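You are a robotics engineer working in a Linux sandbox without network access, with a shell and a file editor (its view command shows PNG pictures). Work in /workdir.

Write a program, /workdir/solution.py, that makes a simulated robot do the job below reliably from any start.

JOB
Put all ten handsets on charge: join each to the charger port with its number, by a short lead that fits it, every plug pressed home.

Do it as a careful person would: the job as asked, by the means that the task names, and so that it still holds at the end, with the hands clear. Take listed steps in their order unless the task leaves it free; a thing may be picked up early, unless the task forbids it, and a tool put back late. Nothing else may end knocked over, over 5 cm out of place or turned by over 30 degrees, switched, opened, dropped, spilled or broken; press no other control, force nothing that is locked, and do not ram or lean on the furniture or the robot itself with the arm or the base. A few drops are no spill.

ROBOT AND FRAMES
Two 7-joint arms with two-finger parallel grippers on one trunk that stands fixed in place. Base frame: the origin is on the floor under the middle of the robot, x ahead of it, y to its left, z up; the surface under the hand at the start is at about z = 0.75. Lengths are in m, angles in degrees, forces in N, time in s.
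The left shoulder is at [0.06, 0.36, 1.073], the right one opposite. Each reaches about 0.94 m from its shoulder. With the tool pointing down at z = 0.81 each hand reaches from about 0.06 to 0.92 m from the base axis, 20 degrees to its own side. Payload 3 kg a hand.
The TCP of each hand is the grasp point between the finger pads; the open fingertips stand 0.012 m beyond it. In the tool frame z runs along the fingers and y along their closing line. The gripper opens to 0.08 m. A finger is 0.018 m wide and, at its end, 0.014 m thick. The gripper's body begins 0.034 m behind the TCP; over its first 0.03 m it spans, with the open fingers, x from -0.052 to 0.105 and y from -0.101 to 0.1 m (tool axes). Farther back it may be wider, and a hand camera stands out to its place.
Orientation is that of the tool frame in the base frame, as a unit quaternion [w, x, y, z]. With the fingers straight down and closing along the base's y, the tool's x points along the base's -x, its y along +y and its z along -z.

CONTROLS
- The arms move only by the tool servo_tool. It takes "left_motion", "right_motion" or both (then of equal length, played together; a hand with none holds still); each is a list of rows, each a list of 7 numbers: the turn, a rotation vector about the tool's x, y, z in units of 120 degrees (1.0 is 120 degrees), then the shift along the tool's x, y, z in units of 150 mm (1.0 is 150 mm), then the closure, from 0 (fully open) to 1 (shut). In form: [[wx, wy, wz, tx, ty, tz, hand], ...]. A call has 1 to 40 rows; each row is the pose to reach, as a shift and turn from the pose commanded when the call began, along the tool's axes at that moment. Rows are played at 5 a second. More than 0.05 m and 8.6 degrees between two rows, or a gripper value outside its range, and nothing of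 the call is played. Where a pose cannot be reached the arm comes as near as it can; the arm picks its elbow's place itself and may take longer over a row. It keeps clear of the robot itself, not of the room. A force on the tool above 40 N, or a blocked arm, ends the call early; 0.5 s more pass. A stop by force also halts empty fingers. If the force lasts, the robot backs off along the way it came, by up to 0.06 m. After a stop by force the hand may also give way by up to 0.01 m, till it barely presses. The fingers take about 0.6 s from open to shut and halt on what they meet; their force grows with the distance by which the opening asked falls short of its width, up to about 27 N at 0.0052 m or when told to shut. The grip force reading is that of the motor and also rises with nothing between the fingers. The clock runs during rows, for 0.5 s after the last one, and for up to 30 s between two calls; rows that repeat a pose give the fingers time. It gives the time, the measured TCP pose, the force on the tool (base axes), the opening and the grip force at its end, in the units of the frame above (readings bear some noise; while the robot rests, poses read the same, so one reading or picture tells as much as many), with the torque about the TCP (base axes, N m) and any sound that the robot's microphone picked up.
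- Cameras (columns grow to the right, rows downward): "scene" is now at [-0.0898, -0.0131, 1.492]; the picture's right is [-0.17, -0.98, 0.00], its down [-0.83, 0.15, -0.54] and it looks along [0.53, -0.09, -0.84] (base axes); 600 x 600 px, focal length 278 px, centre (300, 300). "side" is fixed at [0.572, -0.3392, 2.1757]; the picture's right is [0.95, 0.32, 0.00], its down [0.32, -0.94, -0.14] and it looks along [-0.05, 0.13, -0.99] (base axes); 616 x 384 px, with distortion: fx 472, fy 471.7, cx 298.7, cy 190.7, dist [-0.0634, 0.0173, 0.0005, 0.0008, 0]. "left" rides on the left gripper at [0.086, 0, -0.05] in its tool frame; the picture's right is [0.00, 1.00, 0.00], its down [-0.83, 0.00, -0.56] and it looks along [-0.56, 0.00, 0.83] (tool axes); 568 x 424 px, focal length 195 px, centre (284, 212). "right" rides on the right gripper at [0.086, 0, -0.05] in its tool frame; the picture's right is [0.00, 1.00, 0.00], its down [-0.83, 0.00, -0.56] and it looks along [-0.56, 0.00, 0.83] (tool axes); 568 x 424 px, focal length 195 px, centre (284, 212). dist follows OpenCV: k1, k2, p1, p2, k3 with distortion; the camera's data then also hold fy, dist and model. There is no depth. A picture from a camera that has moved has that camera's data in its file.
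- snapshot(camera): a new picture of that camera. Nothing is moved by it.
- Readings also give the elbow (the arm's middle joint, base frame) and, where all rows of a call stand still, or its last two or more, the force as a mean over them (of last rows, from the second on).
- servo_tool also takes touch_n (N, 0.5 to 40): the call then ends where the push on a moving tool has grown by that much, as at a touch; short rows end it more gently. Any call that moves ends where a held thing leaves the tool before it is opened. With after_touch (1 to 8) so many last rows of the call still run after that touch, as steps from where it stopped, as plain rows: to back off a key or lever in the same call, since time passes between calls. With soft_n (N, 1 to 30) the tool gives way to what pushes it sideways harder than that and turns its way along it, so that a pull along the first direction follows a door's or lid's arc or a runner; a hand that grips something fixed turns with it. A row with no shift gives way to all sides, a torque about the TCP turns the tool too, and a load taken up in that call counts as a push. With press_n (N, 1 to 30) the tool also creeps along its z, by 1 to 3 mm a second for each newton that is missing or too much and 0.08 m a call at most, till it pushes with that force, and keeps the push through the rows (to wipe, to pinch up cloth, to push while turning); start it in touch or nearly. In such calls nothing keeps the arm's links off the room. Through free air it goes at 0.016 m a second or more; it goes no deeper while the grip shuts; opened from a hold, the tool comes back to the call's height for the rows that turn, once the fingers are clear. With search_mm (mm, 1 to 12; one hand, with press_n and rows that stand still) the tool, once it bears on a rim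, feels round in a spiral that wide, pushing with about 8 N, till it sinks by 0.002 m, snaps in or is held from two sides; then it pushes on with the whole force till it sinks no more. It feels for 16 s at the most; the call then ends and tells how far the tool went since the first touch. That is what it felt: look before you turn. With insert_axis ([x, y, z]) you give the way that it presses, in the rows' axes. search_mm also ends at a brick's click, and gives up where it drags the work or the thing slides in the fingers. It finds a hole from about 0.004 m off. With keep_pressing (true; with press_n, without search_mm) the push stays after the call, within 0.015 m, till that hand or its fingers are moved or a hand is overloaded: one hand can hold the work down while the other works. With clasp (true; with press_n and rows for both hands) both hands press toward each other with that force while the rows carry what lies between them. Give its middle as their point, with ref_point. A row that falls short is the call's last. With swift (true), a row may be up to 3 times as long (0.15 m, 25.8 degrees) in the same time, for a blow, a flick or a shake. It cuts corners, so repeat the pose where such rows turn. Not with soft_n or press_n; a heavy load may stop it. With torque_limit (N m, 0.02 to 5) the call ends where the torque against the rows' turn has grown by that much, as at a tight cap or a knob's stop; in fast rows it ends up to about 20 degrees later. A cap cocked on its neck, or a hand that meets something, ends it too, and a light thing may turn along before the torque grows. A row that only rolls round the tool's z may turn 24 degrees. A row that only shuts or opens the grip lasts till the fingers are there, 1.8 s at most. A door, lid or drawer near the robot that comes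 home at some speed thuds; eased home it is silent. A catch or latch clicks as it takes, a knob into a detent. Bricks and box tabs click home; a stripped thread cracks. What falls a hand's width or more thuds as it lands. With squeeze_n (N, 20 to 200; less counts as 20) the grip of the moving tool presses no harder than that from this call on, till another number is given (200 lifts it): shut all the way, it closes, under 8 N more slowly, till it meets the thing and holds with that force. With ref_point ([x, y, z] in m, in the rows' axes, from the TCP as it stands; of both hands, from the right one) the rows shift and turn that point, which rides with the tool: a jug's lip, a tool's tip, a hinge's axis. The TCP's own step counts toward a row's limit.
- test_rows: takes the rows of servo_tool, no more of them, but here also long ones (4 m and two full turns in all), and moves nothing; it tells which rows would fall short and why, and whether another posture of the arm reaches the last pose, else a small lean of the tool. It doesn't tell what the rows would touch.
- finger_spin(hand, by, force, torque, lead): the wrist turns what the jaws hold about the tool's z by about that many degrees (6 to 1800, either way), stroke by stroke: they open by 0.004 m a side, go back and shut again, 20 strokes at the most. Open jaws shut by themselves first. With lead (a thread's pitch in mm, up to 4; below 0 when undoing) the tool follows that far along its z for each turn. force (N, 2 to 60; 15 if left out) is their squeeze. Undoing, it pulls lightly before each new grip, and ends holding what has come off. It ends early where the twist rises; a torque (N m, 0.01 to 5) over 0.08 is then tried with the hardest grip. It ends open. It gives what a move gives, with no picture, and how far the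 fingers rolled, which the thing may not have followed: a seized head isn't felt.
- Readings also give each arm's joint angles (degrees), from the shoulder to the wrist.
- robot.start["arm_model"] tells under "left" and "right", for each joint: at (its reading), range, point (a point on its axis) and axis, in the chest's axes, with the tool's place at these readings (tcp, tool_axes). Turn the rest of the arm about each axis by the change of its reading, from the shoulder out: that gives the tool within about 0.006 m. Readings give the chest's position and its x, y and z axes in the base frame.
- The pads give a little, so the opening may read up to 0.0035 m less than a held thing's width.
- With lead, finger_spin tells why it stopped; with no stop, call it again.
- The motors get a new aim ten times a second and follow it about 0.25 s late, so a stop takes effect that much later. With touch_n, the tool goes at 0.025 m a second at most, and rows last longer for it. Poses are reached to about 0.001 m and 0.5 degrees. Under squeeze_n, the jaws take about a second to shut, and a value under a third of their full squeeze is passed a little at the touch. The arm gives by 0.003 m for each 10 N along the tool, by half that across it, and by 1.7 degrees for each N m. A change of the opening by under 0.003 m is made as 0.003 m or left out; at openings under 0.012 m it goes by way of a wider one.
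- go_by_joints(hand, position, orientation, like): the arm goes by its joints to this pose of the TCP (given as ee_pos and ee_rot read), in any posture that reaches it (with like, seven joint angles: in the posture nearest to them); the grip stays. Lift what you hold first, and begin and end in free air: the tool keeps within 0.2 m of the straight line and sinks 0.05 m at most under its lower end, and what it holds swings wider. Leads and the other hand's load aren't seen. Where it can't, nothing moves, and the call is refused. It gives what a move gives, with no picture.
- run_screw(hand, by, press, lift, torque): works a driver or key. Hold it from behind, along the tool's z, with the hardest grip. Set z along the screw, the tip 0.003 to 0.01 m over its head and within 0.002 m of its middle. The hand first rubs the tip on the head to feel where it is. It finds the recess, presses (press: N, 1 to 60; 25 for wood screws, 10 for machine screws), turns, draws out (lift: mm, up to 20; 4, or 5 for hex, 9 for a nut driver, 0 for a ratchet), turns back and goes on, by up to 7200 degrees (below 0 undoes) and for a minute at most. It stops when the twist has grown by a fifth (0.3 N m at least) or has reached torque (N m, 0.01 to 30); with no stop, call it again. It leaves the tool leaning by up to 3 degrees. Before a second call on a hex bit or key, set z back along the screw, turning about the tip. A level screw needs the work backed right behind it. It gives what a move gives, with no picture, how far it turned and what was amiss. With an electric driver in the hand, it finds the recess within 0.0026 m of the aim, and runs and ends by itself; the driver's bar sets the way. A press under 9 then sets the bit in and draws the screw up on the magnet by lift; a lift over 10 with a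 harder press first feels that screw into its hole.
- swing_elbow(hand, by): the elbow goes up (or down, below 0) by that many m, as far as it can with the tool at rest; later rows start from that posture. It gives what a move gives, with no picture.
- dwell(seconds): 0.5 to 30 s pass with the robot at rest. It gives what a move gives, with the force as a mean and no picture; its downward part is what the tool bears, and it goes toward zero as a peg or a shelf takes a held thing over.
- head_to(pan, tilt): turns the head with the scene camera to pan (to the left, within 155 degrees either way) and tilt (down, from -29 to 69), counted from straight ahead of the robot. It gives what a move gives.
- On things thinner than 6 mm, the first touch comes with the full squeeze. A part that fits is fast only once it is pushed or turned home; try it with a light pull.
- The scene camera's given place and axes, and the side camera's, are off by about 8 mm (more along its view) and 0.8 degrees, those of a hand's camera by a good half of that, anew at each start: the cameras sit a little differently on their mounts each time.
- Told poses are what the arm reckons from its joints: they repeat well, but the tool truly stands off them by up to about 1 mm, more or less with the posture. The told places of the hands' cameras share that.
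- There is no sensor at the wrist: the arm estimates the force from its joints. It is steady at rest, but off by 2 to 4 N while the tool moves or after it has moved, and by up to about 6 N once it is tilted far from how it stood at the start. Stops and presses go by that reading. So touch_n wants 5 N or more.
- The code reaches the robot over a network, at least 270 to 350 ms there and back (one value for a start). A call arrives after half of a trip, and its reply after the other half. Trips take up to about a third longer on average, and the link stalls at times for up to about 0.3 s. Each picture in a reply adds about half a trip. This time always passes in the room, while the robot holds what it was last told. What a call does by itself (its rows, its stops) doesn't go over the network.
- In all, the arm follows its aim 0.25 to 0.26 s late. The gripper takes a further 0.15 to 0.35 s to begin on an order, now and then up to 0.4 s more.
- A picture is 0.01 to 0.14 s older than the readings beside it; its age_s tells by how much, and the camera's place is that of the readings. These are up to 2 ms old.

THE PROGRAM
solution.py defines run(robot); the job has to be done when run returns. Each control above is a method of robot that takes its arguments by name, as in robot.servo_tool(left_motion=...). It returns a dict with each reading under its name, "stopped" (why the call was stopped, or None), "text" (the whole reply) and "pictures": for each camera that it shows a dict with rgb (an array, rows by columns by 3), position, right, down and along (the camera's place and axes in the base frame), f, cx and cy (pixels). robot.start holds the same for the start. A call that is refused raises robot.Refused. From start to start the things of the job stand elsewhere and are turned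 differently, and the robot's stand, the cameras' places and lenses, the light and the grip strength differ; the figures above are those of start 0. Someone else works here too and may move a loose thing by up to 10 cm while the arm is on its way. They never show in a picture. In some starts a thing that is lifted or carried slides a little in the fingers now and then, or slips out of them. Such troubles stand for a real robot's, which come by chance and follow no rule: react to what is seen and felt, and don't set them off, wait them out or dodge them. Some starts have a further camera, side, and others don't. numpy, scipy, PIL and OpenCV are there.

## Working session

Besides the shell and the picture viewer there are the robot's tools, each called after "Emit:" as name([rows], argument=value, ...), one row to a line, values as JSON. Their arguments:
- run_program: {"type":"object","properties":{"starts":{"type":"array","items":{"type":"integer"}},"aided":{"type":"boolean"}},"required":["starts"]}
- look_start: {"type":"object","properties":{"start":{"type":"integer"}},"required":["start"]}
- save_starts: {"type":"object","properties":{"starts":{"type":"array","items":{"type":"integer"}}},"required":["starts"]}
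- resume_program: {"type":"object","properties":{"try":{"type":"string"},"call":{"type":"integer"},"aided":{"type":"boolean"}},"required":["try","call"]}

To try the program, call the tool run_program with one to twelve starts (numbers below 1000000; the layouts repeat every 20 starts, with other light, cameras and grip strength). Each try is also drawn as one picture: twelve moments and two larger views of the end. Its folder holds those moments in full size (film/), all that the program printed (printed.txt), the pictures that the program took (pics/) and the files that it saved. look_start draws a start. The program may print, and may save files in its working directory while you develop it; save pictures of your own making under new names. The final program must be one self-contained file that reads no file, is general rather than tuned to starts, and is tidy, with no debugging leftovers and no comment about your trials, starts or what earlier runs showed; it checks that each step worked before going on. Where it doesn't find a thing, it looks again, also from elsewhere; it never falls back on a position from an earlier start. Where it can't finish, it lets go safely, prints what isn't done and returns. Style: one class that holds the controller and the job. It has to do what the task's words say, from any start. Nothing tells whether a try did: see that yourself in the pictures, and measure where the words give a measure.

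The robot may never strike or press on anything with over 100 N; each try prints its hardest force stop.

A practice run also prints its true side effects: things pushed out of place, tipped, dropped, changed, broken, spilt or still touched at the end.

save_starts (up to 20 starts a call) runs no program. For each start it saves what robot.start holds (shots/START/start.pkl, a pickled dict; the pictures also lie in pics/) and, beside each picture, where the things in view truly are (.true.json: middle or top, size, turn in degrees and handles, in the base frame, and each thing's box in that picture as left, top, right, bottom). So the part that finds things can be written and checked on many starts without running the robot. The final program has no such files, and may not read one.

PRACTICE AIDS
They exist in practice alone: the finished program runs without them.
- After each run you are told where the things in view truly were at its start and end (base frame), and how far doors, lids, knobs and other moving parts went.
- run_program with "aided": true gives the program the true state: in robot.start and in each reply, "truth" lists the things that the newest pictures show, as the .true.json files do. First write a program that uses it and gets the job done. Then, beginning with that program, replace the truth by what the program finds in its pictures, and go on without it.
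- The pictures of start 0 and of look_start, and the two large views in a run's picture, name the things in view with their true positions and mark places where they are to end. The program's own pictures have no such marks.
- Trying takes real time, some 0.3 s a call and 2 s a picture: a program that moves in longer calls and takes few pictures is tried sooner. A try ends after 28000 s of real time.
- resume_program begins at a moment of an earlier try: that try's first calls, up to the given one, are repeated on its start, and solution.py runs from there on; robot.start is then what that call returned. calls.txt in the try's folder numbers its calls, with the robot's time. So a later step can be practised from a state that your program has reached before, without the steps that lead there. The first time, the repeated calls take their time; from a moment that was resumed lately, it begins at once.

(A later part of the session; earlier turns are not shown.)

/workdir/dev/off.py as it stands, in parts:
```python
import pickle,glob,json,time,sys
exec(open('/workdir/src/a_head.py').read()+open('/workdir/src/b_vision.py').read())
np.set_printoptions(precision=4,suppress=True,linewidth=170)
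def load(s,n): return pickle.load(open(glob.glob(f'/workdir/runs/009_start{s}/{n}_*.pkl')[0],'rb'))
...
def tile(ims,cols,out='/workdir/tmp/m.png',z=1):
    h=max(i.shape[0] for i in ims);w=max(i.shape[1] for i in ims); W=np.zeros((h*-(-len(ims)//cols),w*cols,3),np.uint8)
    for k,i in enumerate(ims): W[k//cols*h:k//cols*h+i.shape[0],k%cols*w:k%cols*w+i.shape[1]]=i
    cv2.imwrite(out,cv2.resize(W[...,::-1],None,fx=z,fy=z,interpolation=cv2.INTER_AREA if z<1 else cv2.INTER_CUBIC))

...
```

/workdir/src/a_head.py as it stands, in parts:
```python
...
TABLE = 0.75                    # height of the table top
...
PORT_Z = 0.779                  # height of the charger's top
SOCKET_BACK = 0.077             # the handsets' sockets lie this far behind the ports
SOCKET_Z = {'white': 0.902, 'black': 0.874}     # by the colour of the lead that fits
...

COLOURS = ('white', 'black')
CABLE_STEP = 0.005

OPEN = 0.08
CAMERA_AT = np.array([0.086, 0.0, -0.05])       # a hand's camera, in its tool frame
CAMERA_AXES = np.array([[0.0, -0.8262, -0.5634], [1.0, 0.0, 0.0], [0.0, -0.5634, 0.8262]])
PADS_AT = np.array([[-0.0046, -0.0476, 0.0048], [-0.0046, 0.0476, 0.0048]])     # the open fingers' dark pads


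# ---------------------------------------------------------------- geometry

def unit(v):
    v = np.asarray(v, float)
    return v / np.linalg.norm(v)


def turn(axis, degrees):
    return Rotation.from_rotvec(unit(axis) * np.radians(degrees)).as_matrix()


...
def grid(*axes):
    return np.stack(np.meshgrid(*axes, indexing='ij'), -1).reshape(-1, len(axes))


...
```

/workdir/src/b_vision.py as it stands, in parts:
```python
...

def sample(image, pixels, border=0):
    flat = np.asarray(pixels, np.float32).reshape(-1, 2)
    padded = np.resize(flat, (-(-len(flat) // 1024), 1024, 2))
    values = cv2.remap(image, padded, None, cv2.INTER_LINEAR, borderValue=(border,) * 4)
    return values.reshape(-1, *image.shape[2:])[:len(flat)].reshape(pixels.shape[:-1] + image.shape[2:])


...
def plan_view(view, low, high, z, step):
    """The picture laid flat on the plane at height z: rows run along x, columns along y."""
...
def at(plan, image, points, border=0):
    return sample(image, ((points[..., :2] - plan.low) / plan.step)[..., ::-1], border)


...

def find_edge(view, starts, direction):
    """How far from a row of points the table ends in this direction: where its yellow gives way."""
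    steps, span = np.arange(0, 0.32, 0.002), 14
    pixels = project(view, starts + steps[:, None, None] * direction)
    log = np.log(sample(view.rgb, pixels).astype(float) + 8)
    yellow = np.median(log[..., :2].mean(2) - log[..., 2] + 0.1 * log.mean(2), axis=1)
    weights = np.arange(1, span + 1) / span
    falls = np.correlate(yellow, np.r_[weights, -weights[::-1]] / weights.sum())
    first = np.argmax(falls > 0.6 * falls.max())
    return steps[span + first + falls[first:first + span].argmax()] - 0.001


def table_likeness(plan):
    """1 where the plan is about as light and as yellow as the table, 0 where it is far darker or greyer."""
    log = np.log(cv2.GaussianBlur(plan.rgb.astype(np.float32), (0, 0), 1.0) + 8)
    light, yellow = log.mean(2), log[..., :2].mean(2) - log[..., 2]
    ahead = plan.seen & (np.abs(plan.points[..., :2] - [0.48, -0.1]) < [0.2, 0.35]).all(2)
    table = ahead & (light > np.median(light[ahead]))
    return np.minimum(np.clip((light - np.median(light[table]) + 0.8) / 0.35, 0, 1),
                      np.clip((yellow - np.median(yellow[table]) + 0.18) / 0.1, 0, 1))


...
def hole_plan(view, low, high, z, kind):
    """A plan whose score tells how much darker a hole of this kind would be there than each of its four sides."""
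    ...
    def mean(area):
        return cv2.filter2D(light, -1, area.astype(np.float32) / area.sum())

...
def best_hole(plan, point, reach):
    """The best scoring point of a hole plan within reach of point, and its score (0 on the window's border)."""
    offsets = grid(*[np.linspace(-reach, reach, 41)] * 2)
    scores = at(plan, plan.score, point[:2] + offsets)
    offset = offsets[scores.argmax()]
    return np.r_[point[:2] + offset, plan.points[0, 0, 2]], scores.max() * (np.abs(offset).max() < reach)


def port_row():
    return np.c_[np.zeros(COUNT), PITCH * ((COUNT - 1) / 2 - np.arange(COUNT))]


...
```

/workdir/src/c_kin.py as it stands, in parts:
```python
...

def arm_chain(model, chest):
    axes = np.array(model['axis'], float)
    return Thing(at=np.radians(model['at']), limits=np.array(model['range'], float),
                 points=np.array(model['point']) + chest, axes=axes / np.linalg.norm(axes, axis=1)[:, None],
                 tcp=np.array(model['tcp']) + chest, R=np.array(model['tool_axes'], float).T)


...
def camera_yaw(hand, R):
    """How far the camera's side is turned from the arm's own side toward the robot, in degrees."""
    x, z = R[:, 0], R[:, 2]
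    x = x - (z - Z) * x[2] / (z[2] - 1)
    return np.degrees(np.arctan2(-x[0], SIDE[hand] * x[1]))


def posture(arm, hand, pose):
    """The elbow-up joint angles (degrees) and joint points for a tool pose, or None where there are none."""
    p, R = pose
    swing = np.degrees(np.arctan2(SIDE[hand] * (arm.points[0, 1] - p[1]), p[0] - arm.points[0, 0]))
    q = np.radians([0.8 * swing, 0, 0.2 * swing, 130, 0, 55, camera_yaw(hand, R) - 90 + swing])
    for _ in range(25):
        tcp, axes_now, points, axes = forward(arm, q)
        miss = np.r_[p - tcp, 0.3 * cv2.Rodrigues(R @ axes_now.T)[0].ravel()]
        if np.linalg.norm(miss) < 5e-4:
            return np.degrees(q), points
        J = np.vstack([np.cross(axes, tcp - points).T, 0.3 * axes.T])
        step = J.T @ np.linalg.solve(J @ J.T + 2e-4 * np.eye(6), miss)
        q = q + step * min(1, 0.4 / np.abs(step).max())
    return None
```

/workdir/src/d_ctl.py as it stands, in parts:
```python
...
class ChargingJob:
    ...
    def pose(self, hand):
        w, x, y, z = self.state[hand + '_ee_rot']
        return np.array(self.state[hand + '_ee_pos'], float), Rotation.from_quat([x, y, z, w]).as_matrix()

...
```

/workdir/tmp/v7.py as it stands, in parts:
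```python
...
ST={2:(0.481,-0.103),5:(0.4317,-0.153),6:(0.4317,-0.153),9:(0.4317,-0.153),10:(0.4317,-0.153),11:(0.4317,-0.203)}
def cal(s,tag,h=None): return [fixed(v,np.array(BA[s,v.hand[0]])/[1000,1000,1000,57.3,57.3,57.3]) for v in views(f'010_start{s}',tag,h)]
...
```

View /workdir/tmp/m.png

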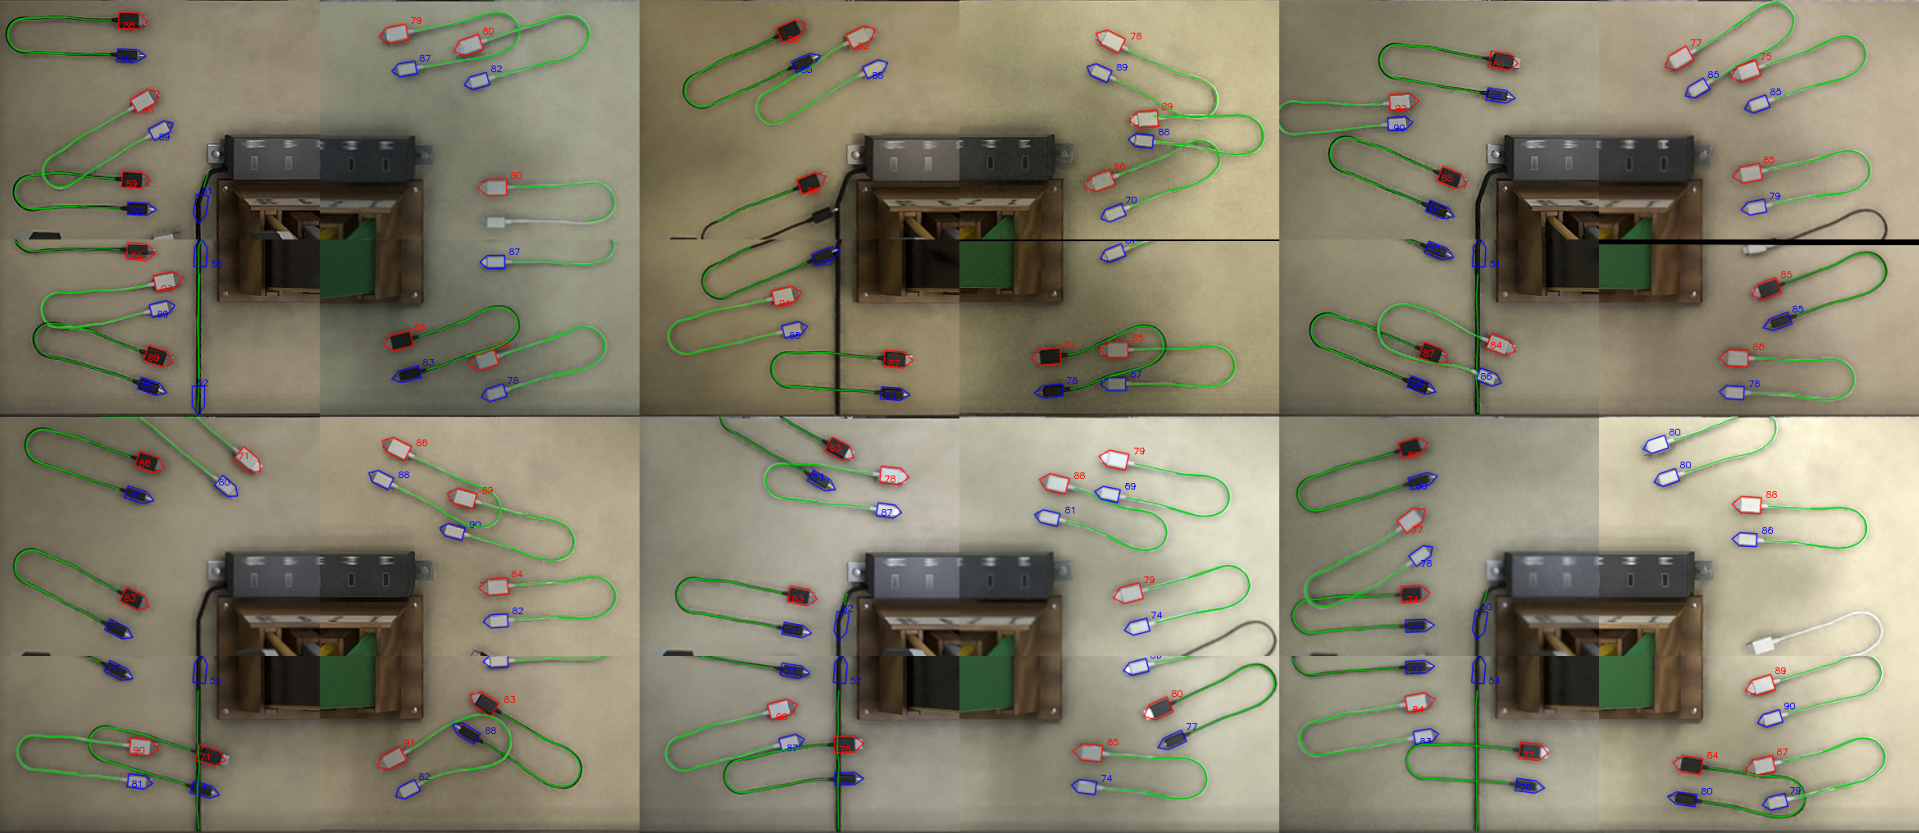

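```bash
cd /workdir && cat > tmp/v8.py <<'EOF'
exec(open('/workdir/tmp/v7.py').read().split("if __name__")[0])
ims=[]
for s,(x,y) in ST.items():
    V=cal(s,'high')
    out={}
    for c in COLOURS:
        P=[hole_plan(v,(x+0.03,y-0.2),(x+0.125,y+0.2),SOCKET_Z[c],c) for v in V]
        for i,(u,vv) in enumerate(port_row()):
            nom=np.array([x+SOCKET_BACK,y+vv])
            H=[best_hole(p,nom,0.004) for p in P if abs(p.eye[1]-nom[1])<0.1 and at(p,p.seen.astype(np.float32),nom[None])[0]>0.9]
            out[i,c]=(np.array([h[1] for h in H]),np.array([h[0][:2]-nom for h in H])*1000)
        ims.append(P[1].rgb)
    print(s)
    for i in range(10):
        w,b=out[i,'white'],out[i,'black']; k=w if np.mean(w[0])>np.mean(b[0]) else b
        print(' ',i+1,'W' if k is w else 'B',len(w[0]),'%.2f %.2f'%(np.mean(w[0]),np.mean(b[0])),np.median(k[1],0).round(1),k[1].std(0).round(1))
tile(ims,2,z=0.9)
v=cal(2,'low','right')[0]; w=cal(9,'centre','right')[0]
tile([v.rgb,w.rgb],2,'tmp/m2.png',z=1.6)
EOF
python3 tmp/v8.py
```

```text
2
  1 W 2 0.55 0.01 [-0.4  0.4] [0.6 0.2]
  2 B 2 0.00 0.56 [-1.  0.] [0.4 0.2]
  3 W 5 0.61 0.06 [-1.  -0.2] [1.5 0.4]
  4 W 6 0.60 0.03 [-0.4 -0.2] [0.5 0.3]
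  5 B 6 -0.01 0.67 [-1.2  0. ] [0.5 0.6]
  6 W 6 0.82 0.02 [-0.4 -0.2] [0.6 0.3]
  7 B 6 0.01 0.48 [-1.2  0.2] [0.6 0.5]
  8 W 4 0.76 -0.01 [-0.2 -0.4] [0.5 0.3]
  9 B 2 -0.00 0.80 [-1.  0.] [0.4 0.2]
  10 W 2 0.94 0.01 [-0.2 -0.4] [0.4 0.2]
5
  1 W 2 0.44 0.00 [-0.2  0.2] [0.8 0.4]
  2 B 2 0.00 0.52 [-1.  -0.4] [0.8 0.6]
  3 W 4 0.73 0.02 [-0.4 -0.2] [0.6 0.6]
  4 W 6 0.38 0.00 [-0.2 -0.2] [0.6 0.5]
  5 B 6 -0.00 0.62 [-1.  -0.2] [0.5 0.8]
  6 W 5 0.79 0.07 [-0.6  0.2] [0.5 0.7]
  7 B 6 0.01 0.54 [-1.  -0.4] [0.6 0.7]
  8 W 4 0.60 0.00 [-0.6 -0.4] [0.5 0.6]
  9 B 2 0.04 0.82 [-1.2  0. ] [0.6 0.6]
  10 W 2 0.82 0.00 [-0.4 -0.4] [0.6 0.6]
6
  1 W 2 0.50 0.00 [-0.6  0.2] [0. 0.]
  2 B 2 0.02 0.52 [-1.2 -0.4] [0.2 0.2]
  3 W 4 0.78 0.00 [-0.6 -0.2] [0.2 0.3]
  4 W 6 0.50 0.00 [-0.6 -0.4] [0.3 0.2]
  5 B 5 -0.00 0.67 [-1.4 -0.2] [0.2 0.4]
  6 W 5 0.85 0.00 [-0.6 -0.2] [0.4 0.4]
  7 B 6 0.01 0.51 [-1.4  0. ] [0.4 0.3]
  8 W 4 0.71 -0.01 [-0.8 -0.2] [0.3 0.5]
  9 B 2 0.05 0.75 [-1.2  0. ] [0.2 0.2]
  10 W 2 0.90 0.00 [-0.6 -0.4] [0.4 0.2]
9
  1 W 2 0.49 0.00 [-0.4  0.6] [0.2 0. ]
  2 B 2 -0.02 0.60 [-1.2  0. ] [0.2 0.2]
  3 W 4 0.78 0.01 [-0.6  0.2] [0.3 0.3]
  4 W 6 0.53 0.01 [-0.6  0.2] [0.3 0.3]
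  5 B 6 -0.01 0.67 [-1.2  0. ] [0.4 0.5]
  6 W 6 0.79 0.01 [-0.6  0. ] [0.3 0.3]
  7 B 6 0.04 0.55 [-1.2  0. ] [0.4 0.5]
  8 W 4 0.72 -0.00 [-0.8  0. ] [0.3 0.3]
  9 B 2 0.02 0.78 [-1.4  0.2] [0.4 0. ]
  10 W 2 0.89 0.00 [-0.6 -0.6] [0.4 0. ]
10
  1 W 2 0.44 0.00 [0.6 0.4] [0.4 0.6]
  2 B 2 0.03 0.51 [-0.4 -0.4] [0.6 0.6]
  3 W 3 0.79 -0.01 [0.6 0.6] [0.5 0.9]
  4 W 6 0.55 0.01 [0.2 0. ] [0.6 1. ]
  5 B 6 -0.01 0.60 [-0.6  0.2] [0.7 0.9]
  6 W 5 0.82 -0.00 [-0.2 -0.6] [0.6 0.8]
  7 B 6 0.03 0.39 [-0.6 -0.2] [0.7 1. ]
  8 W 4 0.68 -0.01 [0.2 0. ] [0.6 0.8]
  9 B 2 -0.01 0.66 [-0.6  0. ] [0.8 0.6]
  10 W 2 0.82 0.00 [ 0.  -0.6] [0.6 0.8]
11
  1 W 2 0.48 -0.00 [-0.4  0. ] [0.2 1. ]
  2 B 2 0.00 0.55 [-1.2 -0.6] [0.2 0.8]
  3 W 5 0.65 0.01 [-0.6  0.2] [0.2 0.7]
  4 W 6 0.51 0.02 [-0.8 -0.4] [0.2 0.9]
  5 B 7 -0.01 0.57 [-1.4 -0.2] [0.2 0.9]
  6 W 5 0.91 0.01 [-1.   0.2] [0.2 0.8]
  7 B 6 0.03 0.40 [-1.4 -0.2] [0.2 0.9]
  8 W 4 0.56 -0.00 [-1.  -0.4] [0.2 0.6]
  9 B 2 -0.01 0.56 [-1.8  0.2] [0.  0.8]
  10 W 1 0.70 -0.01 [-1. -1.] [0. 0.]
```

View /workdir/tmp/m.png

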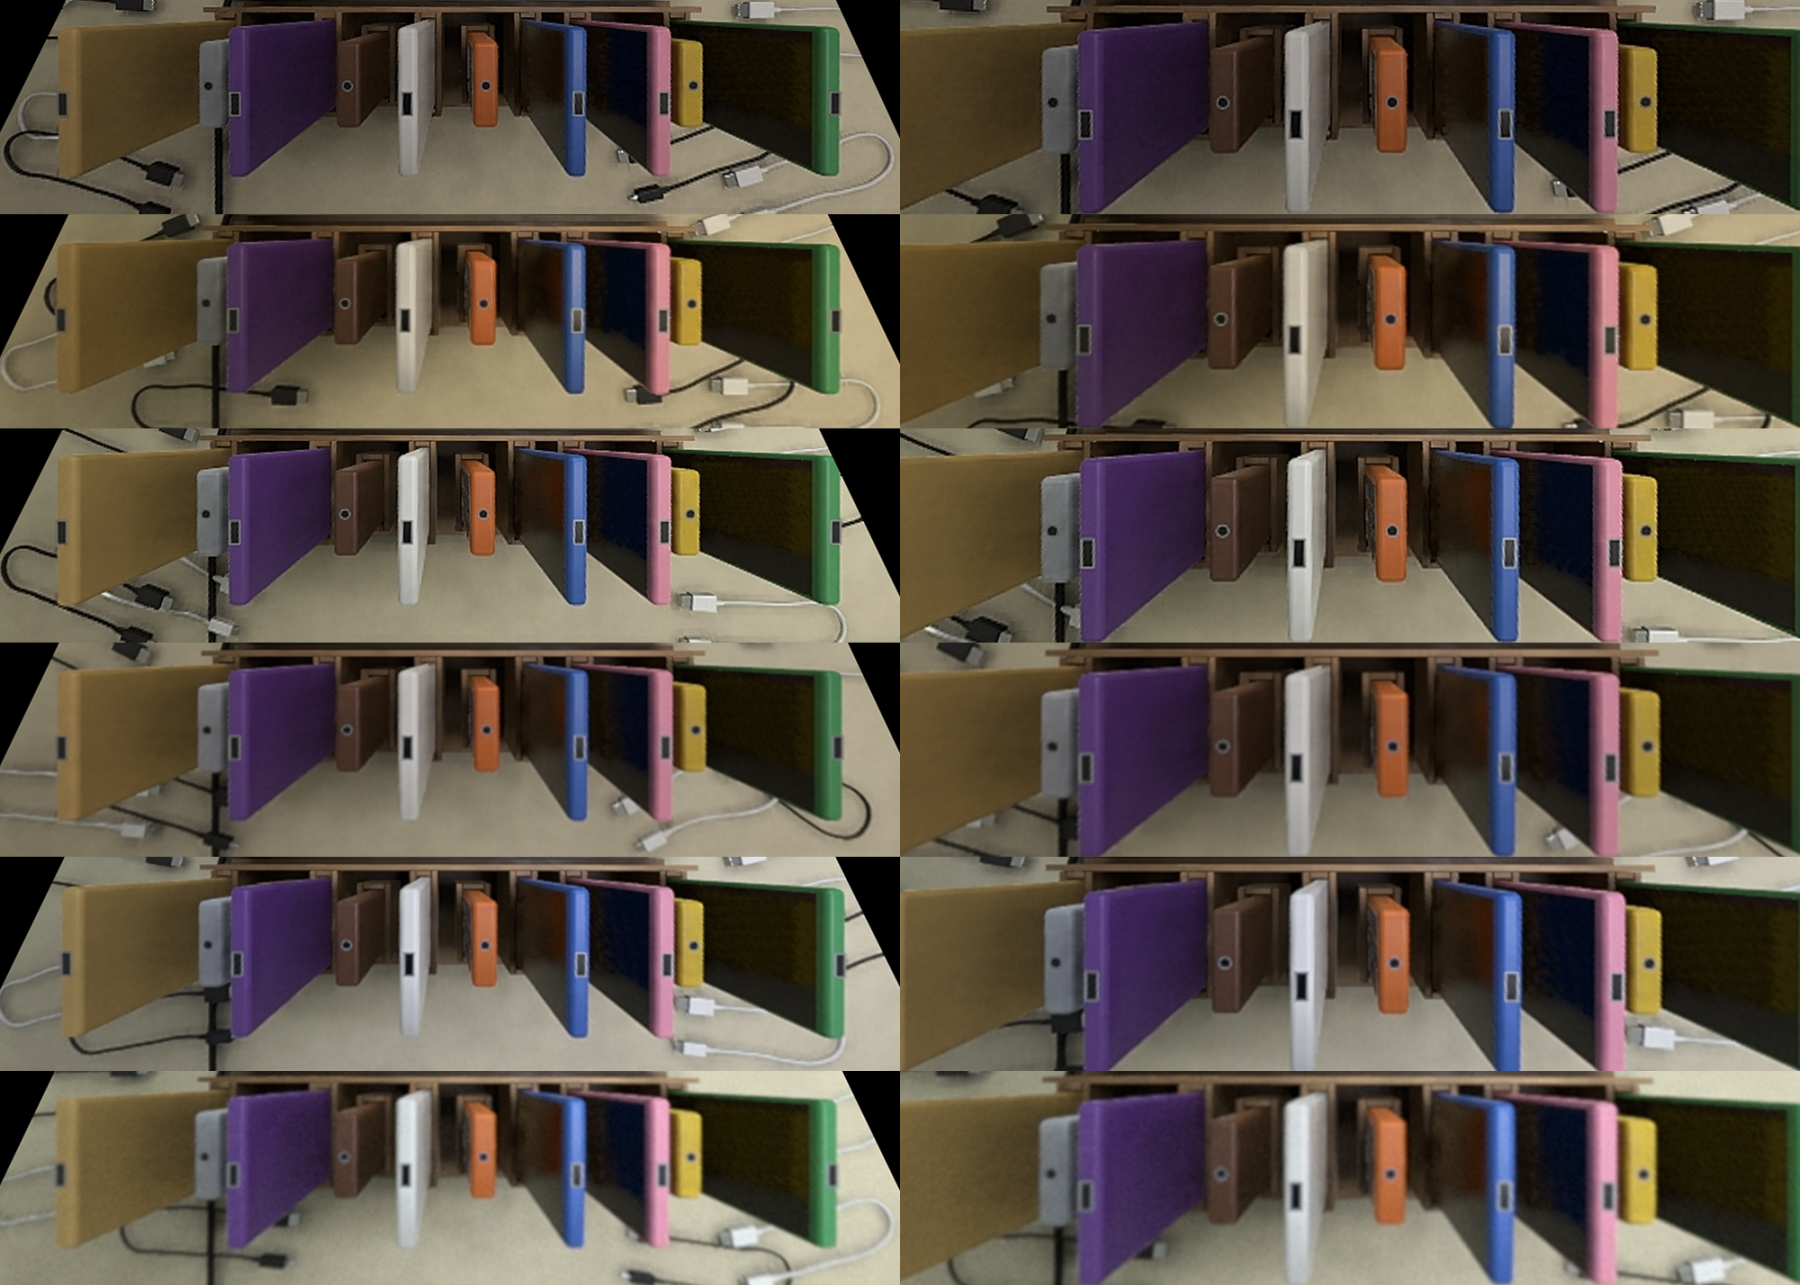

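View /workdir/tmp/m2.png

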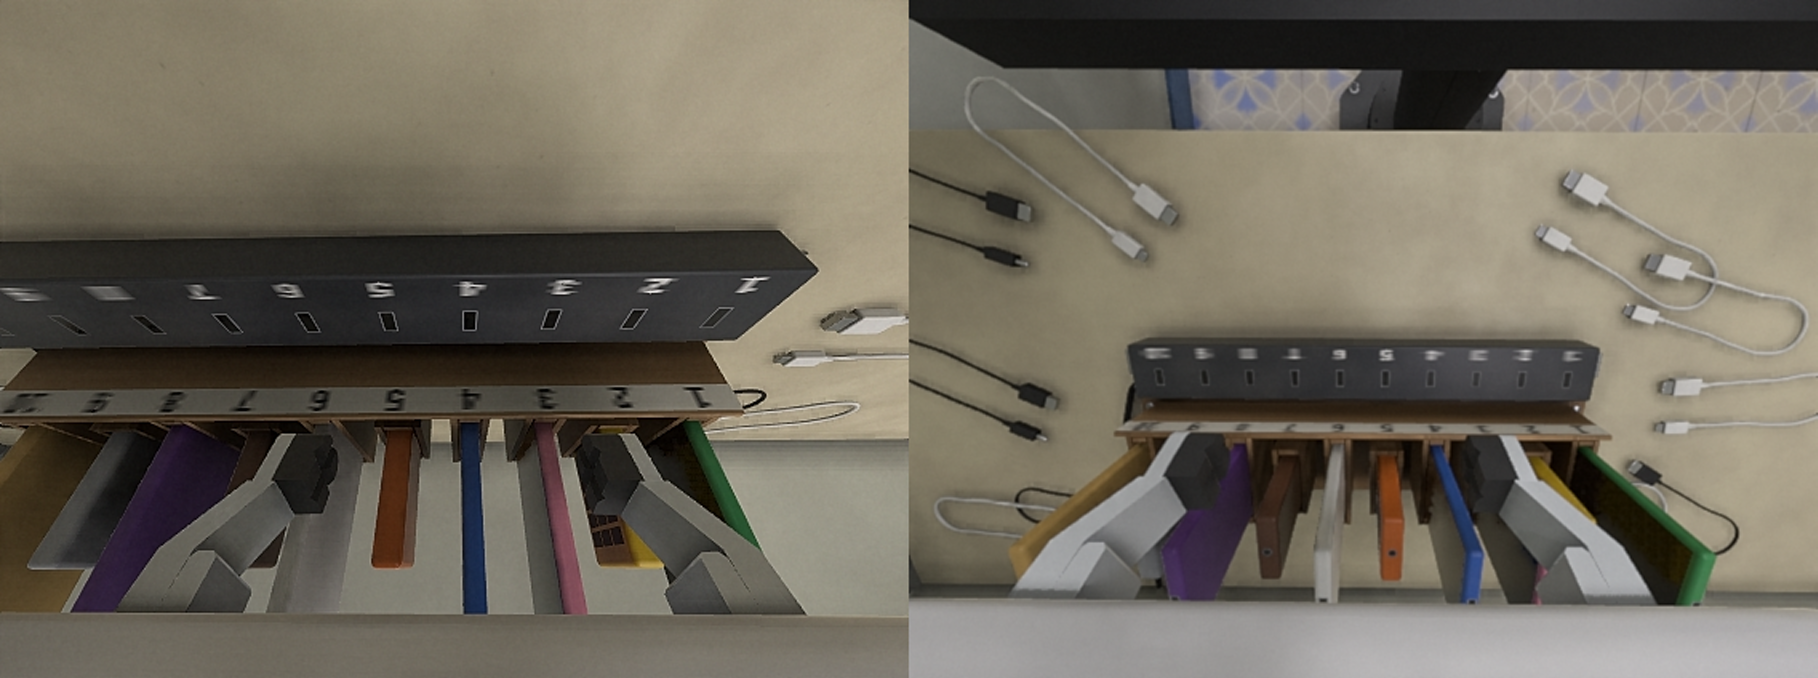

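```bash
cd /workdir && cat > tmp/v9.py <<'EOF'
exec(open('/workdir/tmp/v7.py').read().split("if __name__")[0])
ims=[]
for s,(x,y) in ST.items():
    for v in cal(s,'coarse')+cal(s,'front','right'):
        p=plan_view(v,(x-0.3,y-0.7),(x+0.35,y-0.2),TABLE,0.002); im=p.rgb.copy(); im[~p.seen]//=2
        for vv in(-0.51,): im[::6,int((vv+0.7)/0.002)]=(255,0,0)
        im[int((0.3-0.195)/0.002),::6]=(255,0,0)
        ims.append(im)
tile(ims,6,z=1.2)
EOF
python3 tmp/v9.py
```

```text
(no output)
```

View /workdir/tmp/m.png

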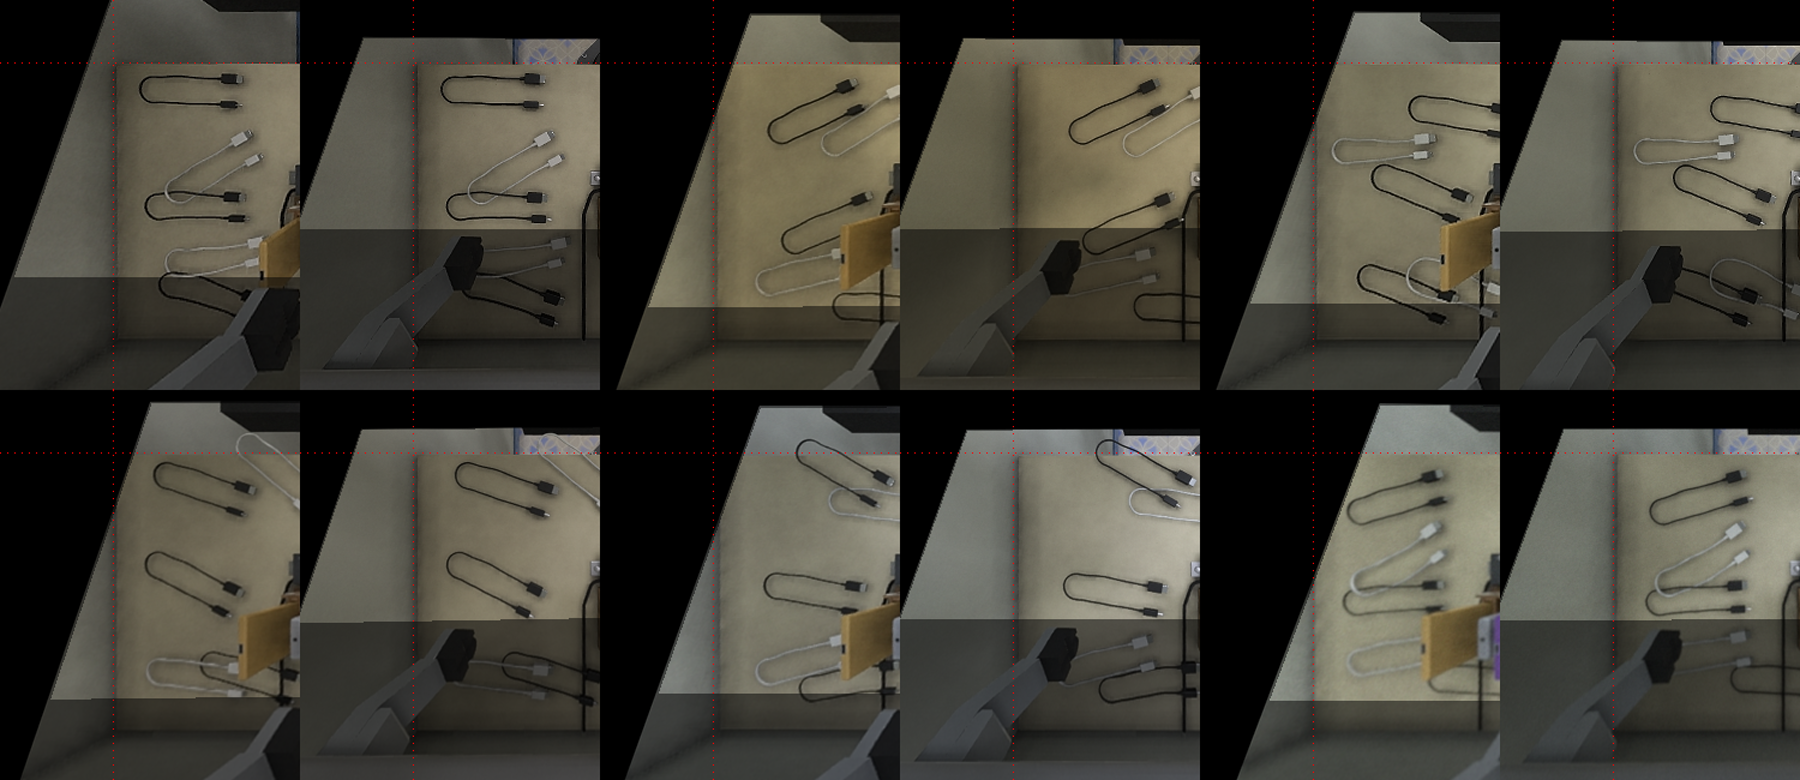

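```bash
cd /workdir && python3 - <<'EOF'
import re
s=open('src/b_vision.py').read()
a=s.index('def find_edge'); b=s.index('def table_likeness')
s=s[:a]+s[b:]
s=s.replace('''def sample(image''','''def remounted(view, mount):
    """The view as it truly is, given its camera's shift and turn from the told place."""
    p, R = view.told
    return Thing(**{**vars(view), 'p': p + R @ mount[:3], 'R': R @ Rotation.from_rotvec(mount[3:]).as_matrix()})


def sample(image''')
open('src/b_vision.py','w').write(s)

s=open('src/a_head.py').read()
s=s.replace('''COLOURS = ('white', 'black')
CABLE_STEP = 0.005

OPEN = 0.08
''','''COLOURS = ('white', 'black')
CABLE_STEP = 0.005

# The bench as seen from the middle of the row of ports (x back, y left, z from the floor), and boxes on it.
FRONT, BACK, RIGHT, LEFT = -0.194, 0.264, -0.5, 0.48
STATION = np.array([[[-0.028, -0.216, 0], [0.022, 0.216, PORT_Z]],          # charger
                    [[0.02, -0.195, 0], [0.13, 0.195, 0.812]],              # rack
                    [[0.04, -0.18, 0], [0.114, 0.18, 0.904]]])              # handsets
WALLS = np.array([[[BACK, -2, 0], [2, 2, 3]], [[-2, -2, 0], [2, RIGHT, 3]], [[FRONT, LEFT + 0.04, 0], [2, 2, 0.95]]])
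STANDING_PLUGS = np.array([[[-0.01, -0.178, 0], [0.01, 0.178, 0.815]], [[0.068, -0.178, 0], [0.086, 0.178, 0.935]]])
HIGH = 1.06                     # an empty hand passes over everything at this height
CARRY = 1.09                    # a lead hangs clear of the table from this height

OPEN, PINCH = 0.08, 0.032
HAND_BOXES = np.array([[[-0.03, -0.102, -0.092], [0.03, 0.102, -0.034]],    # body, in the tool frame
                       [[-0.052, -0.03, -0.09], [-0.03, 0.03, -0.045]],     # its back
                       [[0.03, -0.02, -0.085], [0.11, 0.02, -0.04]],        # camera
                       [[-0.05, -0.05, -0.33], [0.05, 0.05, -0.092]]])      # wrist
''')
s+='''

def raised(pose, by):
    return pose[0] + Z * by, pose[1]


def at_height(pose, z):
    return raised(pose, z - pose[0][2])


def box_points(low, high, spacing=0.02):
    return grid(*[np.linspace(a, b, int((b - a) / spacing) + 2) for a, b in zip(low, high)])


def gap(points, boxes):
    """The least distance from the points to the boxes; below 0 where a point lies inside one."""
    beyond = np.maximum(boxes[:, None, 0] - points, points - boxes[:, None, 1])
    return (np.linalg.norm(np.maximum(beyond, 0), axis=2) + np.minimum(beyond.max(2), 0)).min(initial=1.0)


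def hidden(eye, points, boxes):
    """Which points lie behind one of the boxes, as seen from eye."""
    ends = (boxes[:, :, None] - eye) / (points - eye + 1e-9)
    return (ends.min(1).max(2).clip(0) < ends.max(1).min(2).clip(max=1)).any(0)
'''
open('src/a_head.py','w').write(s)

s=open('src/c_kin.py').read()
s=s.replace('''    q = np.radians([0.8 * swing, 0, 0.2 * swing, 130, 0, 55, camera_yaw(hand, R) - 90 + swing])
''','''    q = np.radians([0.8 * swing, 0, 0.2 * swing, 130, 0, 55, camera_yaw(hand, R) - 90 + swing])
''').replace('''            return np.degrees(q), points
''','''            middle = arm.limits.mean(1)
            return (np.degrees(q) - middle + 180) % 360 - 180 + middle, points
''')
s=s.replace('''def arm_chain''','''HAND_POINTS = np.vstack([box_points(*box) for box in HAND_BOXES])
FINGER_POINTS = grid([-0.009, 0.009], np.array([-0.016, 0, 0, 0.016]) + np.repeat([-1, 1], 2) * PINCH / 2,
                     [-0.03, -0.01, 0.012])


def arm_chain''')
open('src/c_kin.py','w').write(s)
EOF
python3 - <<'EOF'
import pickle,numpy as np
d=pickle.load(open('/workdir/shots/0/start.pkl','rb'))
for h in('left','right'): print(h,{k:np.round(v,3).tolist() for k,v in d['arm_model'][h].items()})
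EOF
grep -h -A3 "search\|snap" /workdir/runs/00[5-8]*/printed.txt | cut -c1-600 | head -40
```

```text
[snapshot sim None real 0.7] stopped=None pics=['left']
[servo_tool sim 6.0 real 1.2] stopped=None pics=[]
    left 4 err mm [-0.   0.3 -0.1] deg 0.17 F [-0.2, -3.2, 0.7] w 0.0316 q [39.0, 16.9, 0.0, 161.6, 1.2, 1.4, 112.8]
[servo_tool sim 7.6 real 1.7] stopped=None pics=[]
--
[snapshot sim None real 0.8] stopped=None pics=['left']
[servo_tool sim 13.9 real 10.1] stopped=None pics=[]
    left 24 err mm [0.7 0.5 1. ] deg 0.26 F [1.0, -1.9, 0.4] w 0.0152 q [55.0, -6.8, -11.2, 146.2, -1.5, 40.3, -45.0]
[snapshot sim None real 1.2] stopped=None pics=['left']
[snapshot sim None real 1.4] stopped=None pics=['scene']
[servo_tool sim 17.3 real 3.6] stopped=None pics=[]
    left 7 err mm [-0.7  0.5 -0.9] deg 0.28 F [-0.6, -0.2, 2.4] w 0.0152 q [63.8, 1.6, -16.4, 141.0, 87.7, 29.0, -120.4]
    right 7 err mm [-0.3 -0.8  0.5] deg 0.44 F [2.0, -0.5, 0.3] w 0.04 q [56.9, -29.5, -15.3, 162.2, 87.4, 9.0, -34.8]
[snapshot sim None real 1.0] stopped=None pics=['right']
[servo_tool sim 20.8 real 3.3] stopped=None pics=[]
    right 10 err mm [ 0.  -0.2 -0.8] deg 0.48 F [1.9, 1.5, 1.2] w 0.04 q [52.2, -14.5, -8.5, 154.7, 116.6, 14.0, -60.4]
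[snapshot sim None real 1.0] stopped=None pics=['right']
[servo_tool sim 22.8 real 2.0] stopped=None pics=[]
    right 3 err mm [-0.2  1.2  0.5] deg 0.47 F [2.1, 1.2, 1.9] w 0.04 q [51.6, -12.2, -7.6, 153.4, 120.5, 15.3, -64.1]
[snapshot sim None real 0.9] stopped=None pics=['right']
[snapshot sim None real 1.0] stopped=None pics=['left']
[servo_tool sim 25.5 real 1.9] stopped=None pics=[]
    right 1 err mm [-0.6 -0.1  0. ] deg 0.36 F [2.5, 1.9, 1.8] w 0.0074 q [51.5, -12.3, -7.5, 153.5, 121.4, 15.0, -64.6]
[-0.6, -1.8, 0.6] [2.5, 1.9, 1.8]
[snapshot sim None real 0.9] stopped=None pics=['right']
[servo_tool sim 27.7 real 1.9] stopped=None pics=[]
    left 1 err mm [ 0.  -0.1  0.1] deg 0.32 F [-1.0, -1.1, 0.5] w 0.0363 q [63.7, 1.6, -16.5, 140.9, 88.1, 29.4, -120.8]
0.0074
--
[snapshot sim None real 0.8] stopped=None pics=['right']
[snapshot sim None real 0.8] stopped=None pics=['left']
[snapshot sim None real 1.0] stopped=None pics=['scene']
   TRUTH {'name': 'short white lead', 'centre': [0.402, -0.129, 0.891], 'yaw': None, 'tilt': None}
   TRUTH {'name': 'wide white plug', 'centre': [0.399, -0.058, 0.957], 'yaw': 90.0, 'tilt': 45}
   TRUTH {'name': 'narrow white plug', 'centre': [0.373, -0.088, 0.767], 'yaw': -148.0, 'tilt': 32}
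--
[snapshot sim None real 1.4] stopped=None pics=['right']
[snapshot sim None real 1.9] stopped=None pics=['scene']
[servo_tool sim 39.1 real 3.1] stopped=None pics=[]
    right 4 err mm [ 0.9  0.7 -1.4] deg 0.12 F [0.7, 0.5, 1.4] w 0.0074 q [-21.3, 25.2, 44.3, 140.5, -89.1, 23.1, 101.9]Traceback (most recent call last):
  File "<stdin>", line 3, in <module>
    return _wrapfunc(a, 'round', decimals=decimals, out=out)
    return _wrapit(obj, method, *args, **kwds)
    result = getattr(arr, method)(*args, **kwds)
numpy._core._exceptions._UFuncOutputCastingError: Cannot cast ufunc 'multiply' output from dtype('float64') to dtype('bool') with casting rule 'same_kind'
```

```bash
cd /workdir && python3 - <<'EOF'
import pickle,numpy as np
d=pickle.load(open('/workdir/shots/0/start.pkl','rb'))
for h in('left','right'): print(h,{k:v for k,v in d['arm_model'][h].items()})
EOF
grep -h -B1 -A1 "first touch" /workdir/runs/00[5-8]*/printed.txt | cut -c1-700 | head; grep -h "^face" /workdir/runs/00[5-8]*/printed.txt
```

```text
left {'at': [18.1, -9.86, 5.44, 130.21, 1.07, 59.59, 22.86], 'range': [[-164.0, 164.0], [-99.0, 99.0], [-164.0, 164.0], [6.0, 174.0], [-164.0, 164.0], [-33.0, 179.0], [-209.0, 119.0]], 'point': [[0.06, 0.36, 0.0], [0.06, 0.36, 0.0], [0.0086, 0.3768, 0.3113], [0.083, 0.3442, 0.3254], [0.426, 0.1976, 0.2023], [0.426, 0.1976, 0.2023], [0.5071, 0.1633, 0.0953]], 'axis': [[0.0, 0.0, -1.0], [0.3107, 0.9505, 0.0], [0.1628, -0.0532, -0.9852], [0.398, 0.9172, 0.0162], [-0.7945, 0.3358, 0.5059], [0.3894, 0.9211, 0.0002], [-0.0004, 0.0, 1.0]], 'slides': [False, False, False, False, False, False, False], 'tcp': [0.5071, 0.1633, -0.0047], 'tool_axes': [[-1.0, 0.0009, -0.0004], [0.0009, 1.0, 0.0], [0.0004, 0.0, -1.0]]}
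right {'at': [8.83, -17.73, 7.82, 148.64, 3.2, 48.98, 14.26], 'range': [[-164.0, 164.0], [-99.0, 99.0], [-164.0, 164.0], [6.0, 174.0], [-164.0, 164.0], [-33.0, 179.0], [-209.0, 119.0]], 'point': [[0.06, -0.36, 0.0], [0.06, -0.36, 0.0], [-0.0351, -0.3748, 0.301], [0.0401, -0.3517, 0.3259], [0.3723, -0.263, 0.136], [0.3723, -0.263, 0.136], [0.4576, -0.2413, 0.029]], 'axis': [[0.0, 0.0, 1.0], [-0.1534, 0.9882, 0.0], [-0.3009, -0.0467, 0.9525], [-0.28, 0.9591, -0.0414], [0.7314, 0.1852, -0.6564], [-0.2449, 0.9696, 0.0007], [-0.0002, 0.0007, -1.0]], 'slides': [False, False, False, False, False, False, False], 'tcp': [0.4575, -0.2413, -0.071], 'tool_axes': [[-1.0, 0.0014, 0.0002], [0.0014, 1.0, 0.0007], [-0.0002, 0.0007, -1.0]]}
right joints allow a turn about the tool's z of: [10.0, -310.0]
the right tool went since the first touch: [0.0003, 0.0001, -0.0079]
chest position: [0.0, -0.0002, 1.073]
--
right joints allow a turn about the tool's z of: [190.0, -150.0]
the right tool went since the first touch: [-0.0015, 0.001, -0.0054]
chest position: [0.0, -0.0002, 1.073]
face [ 0.55768004 -0.11970665  0.90200198]
```

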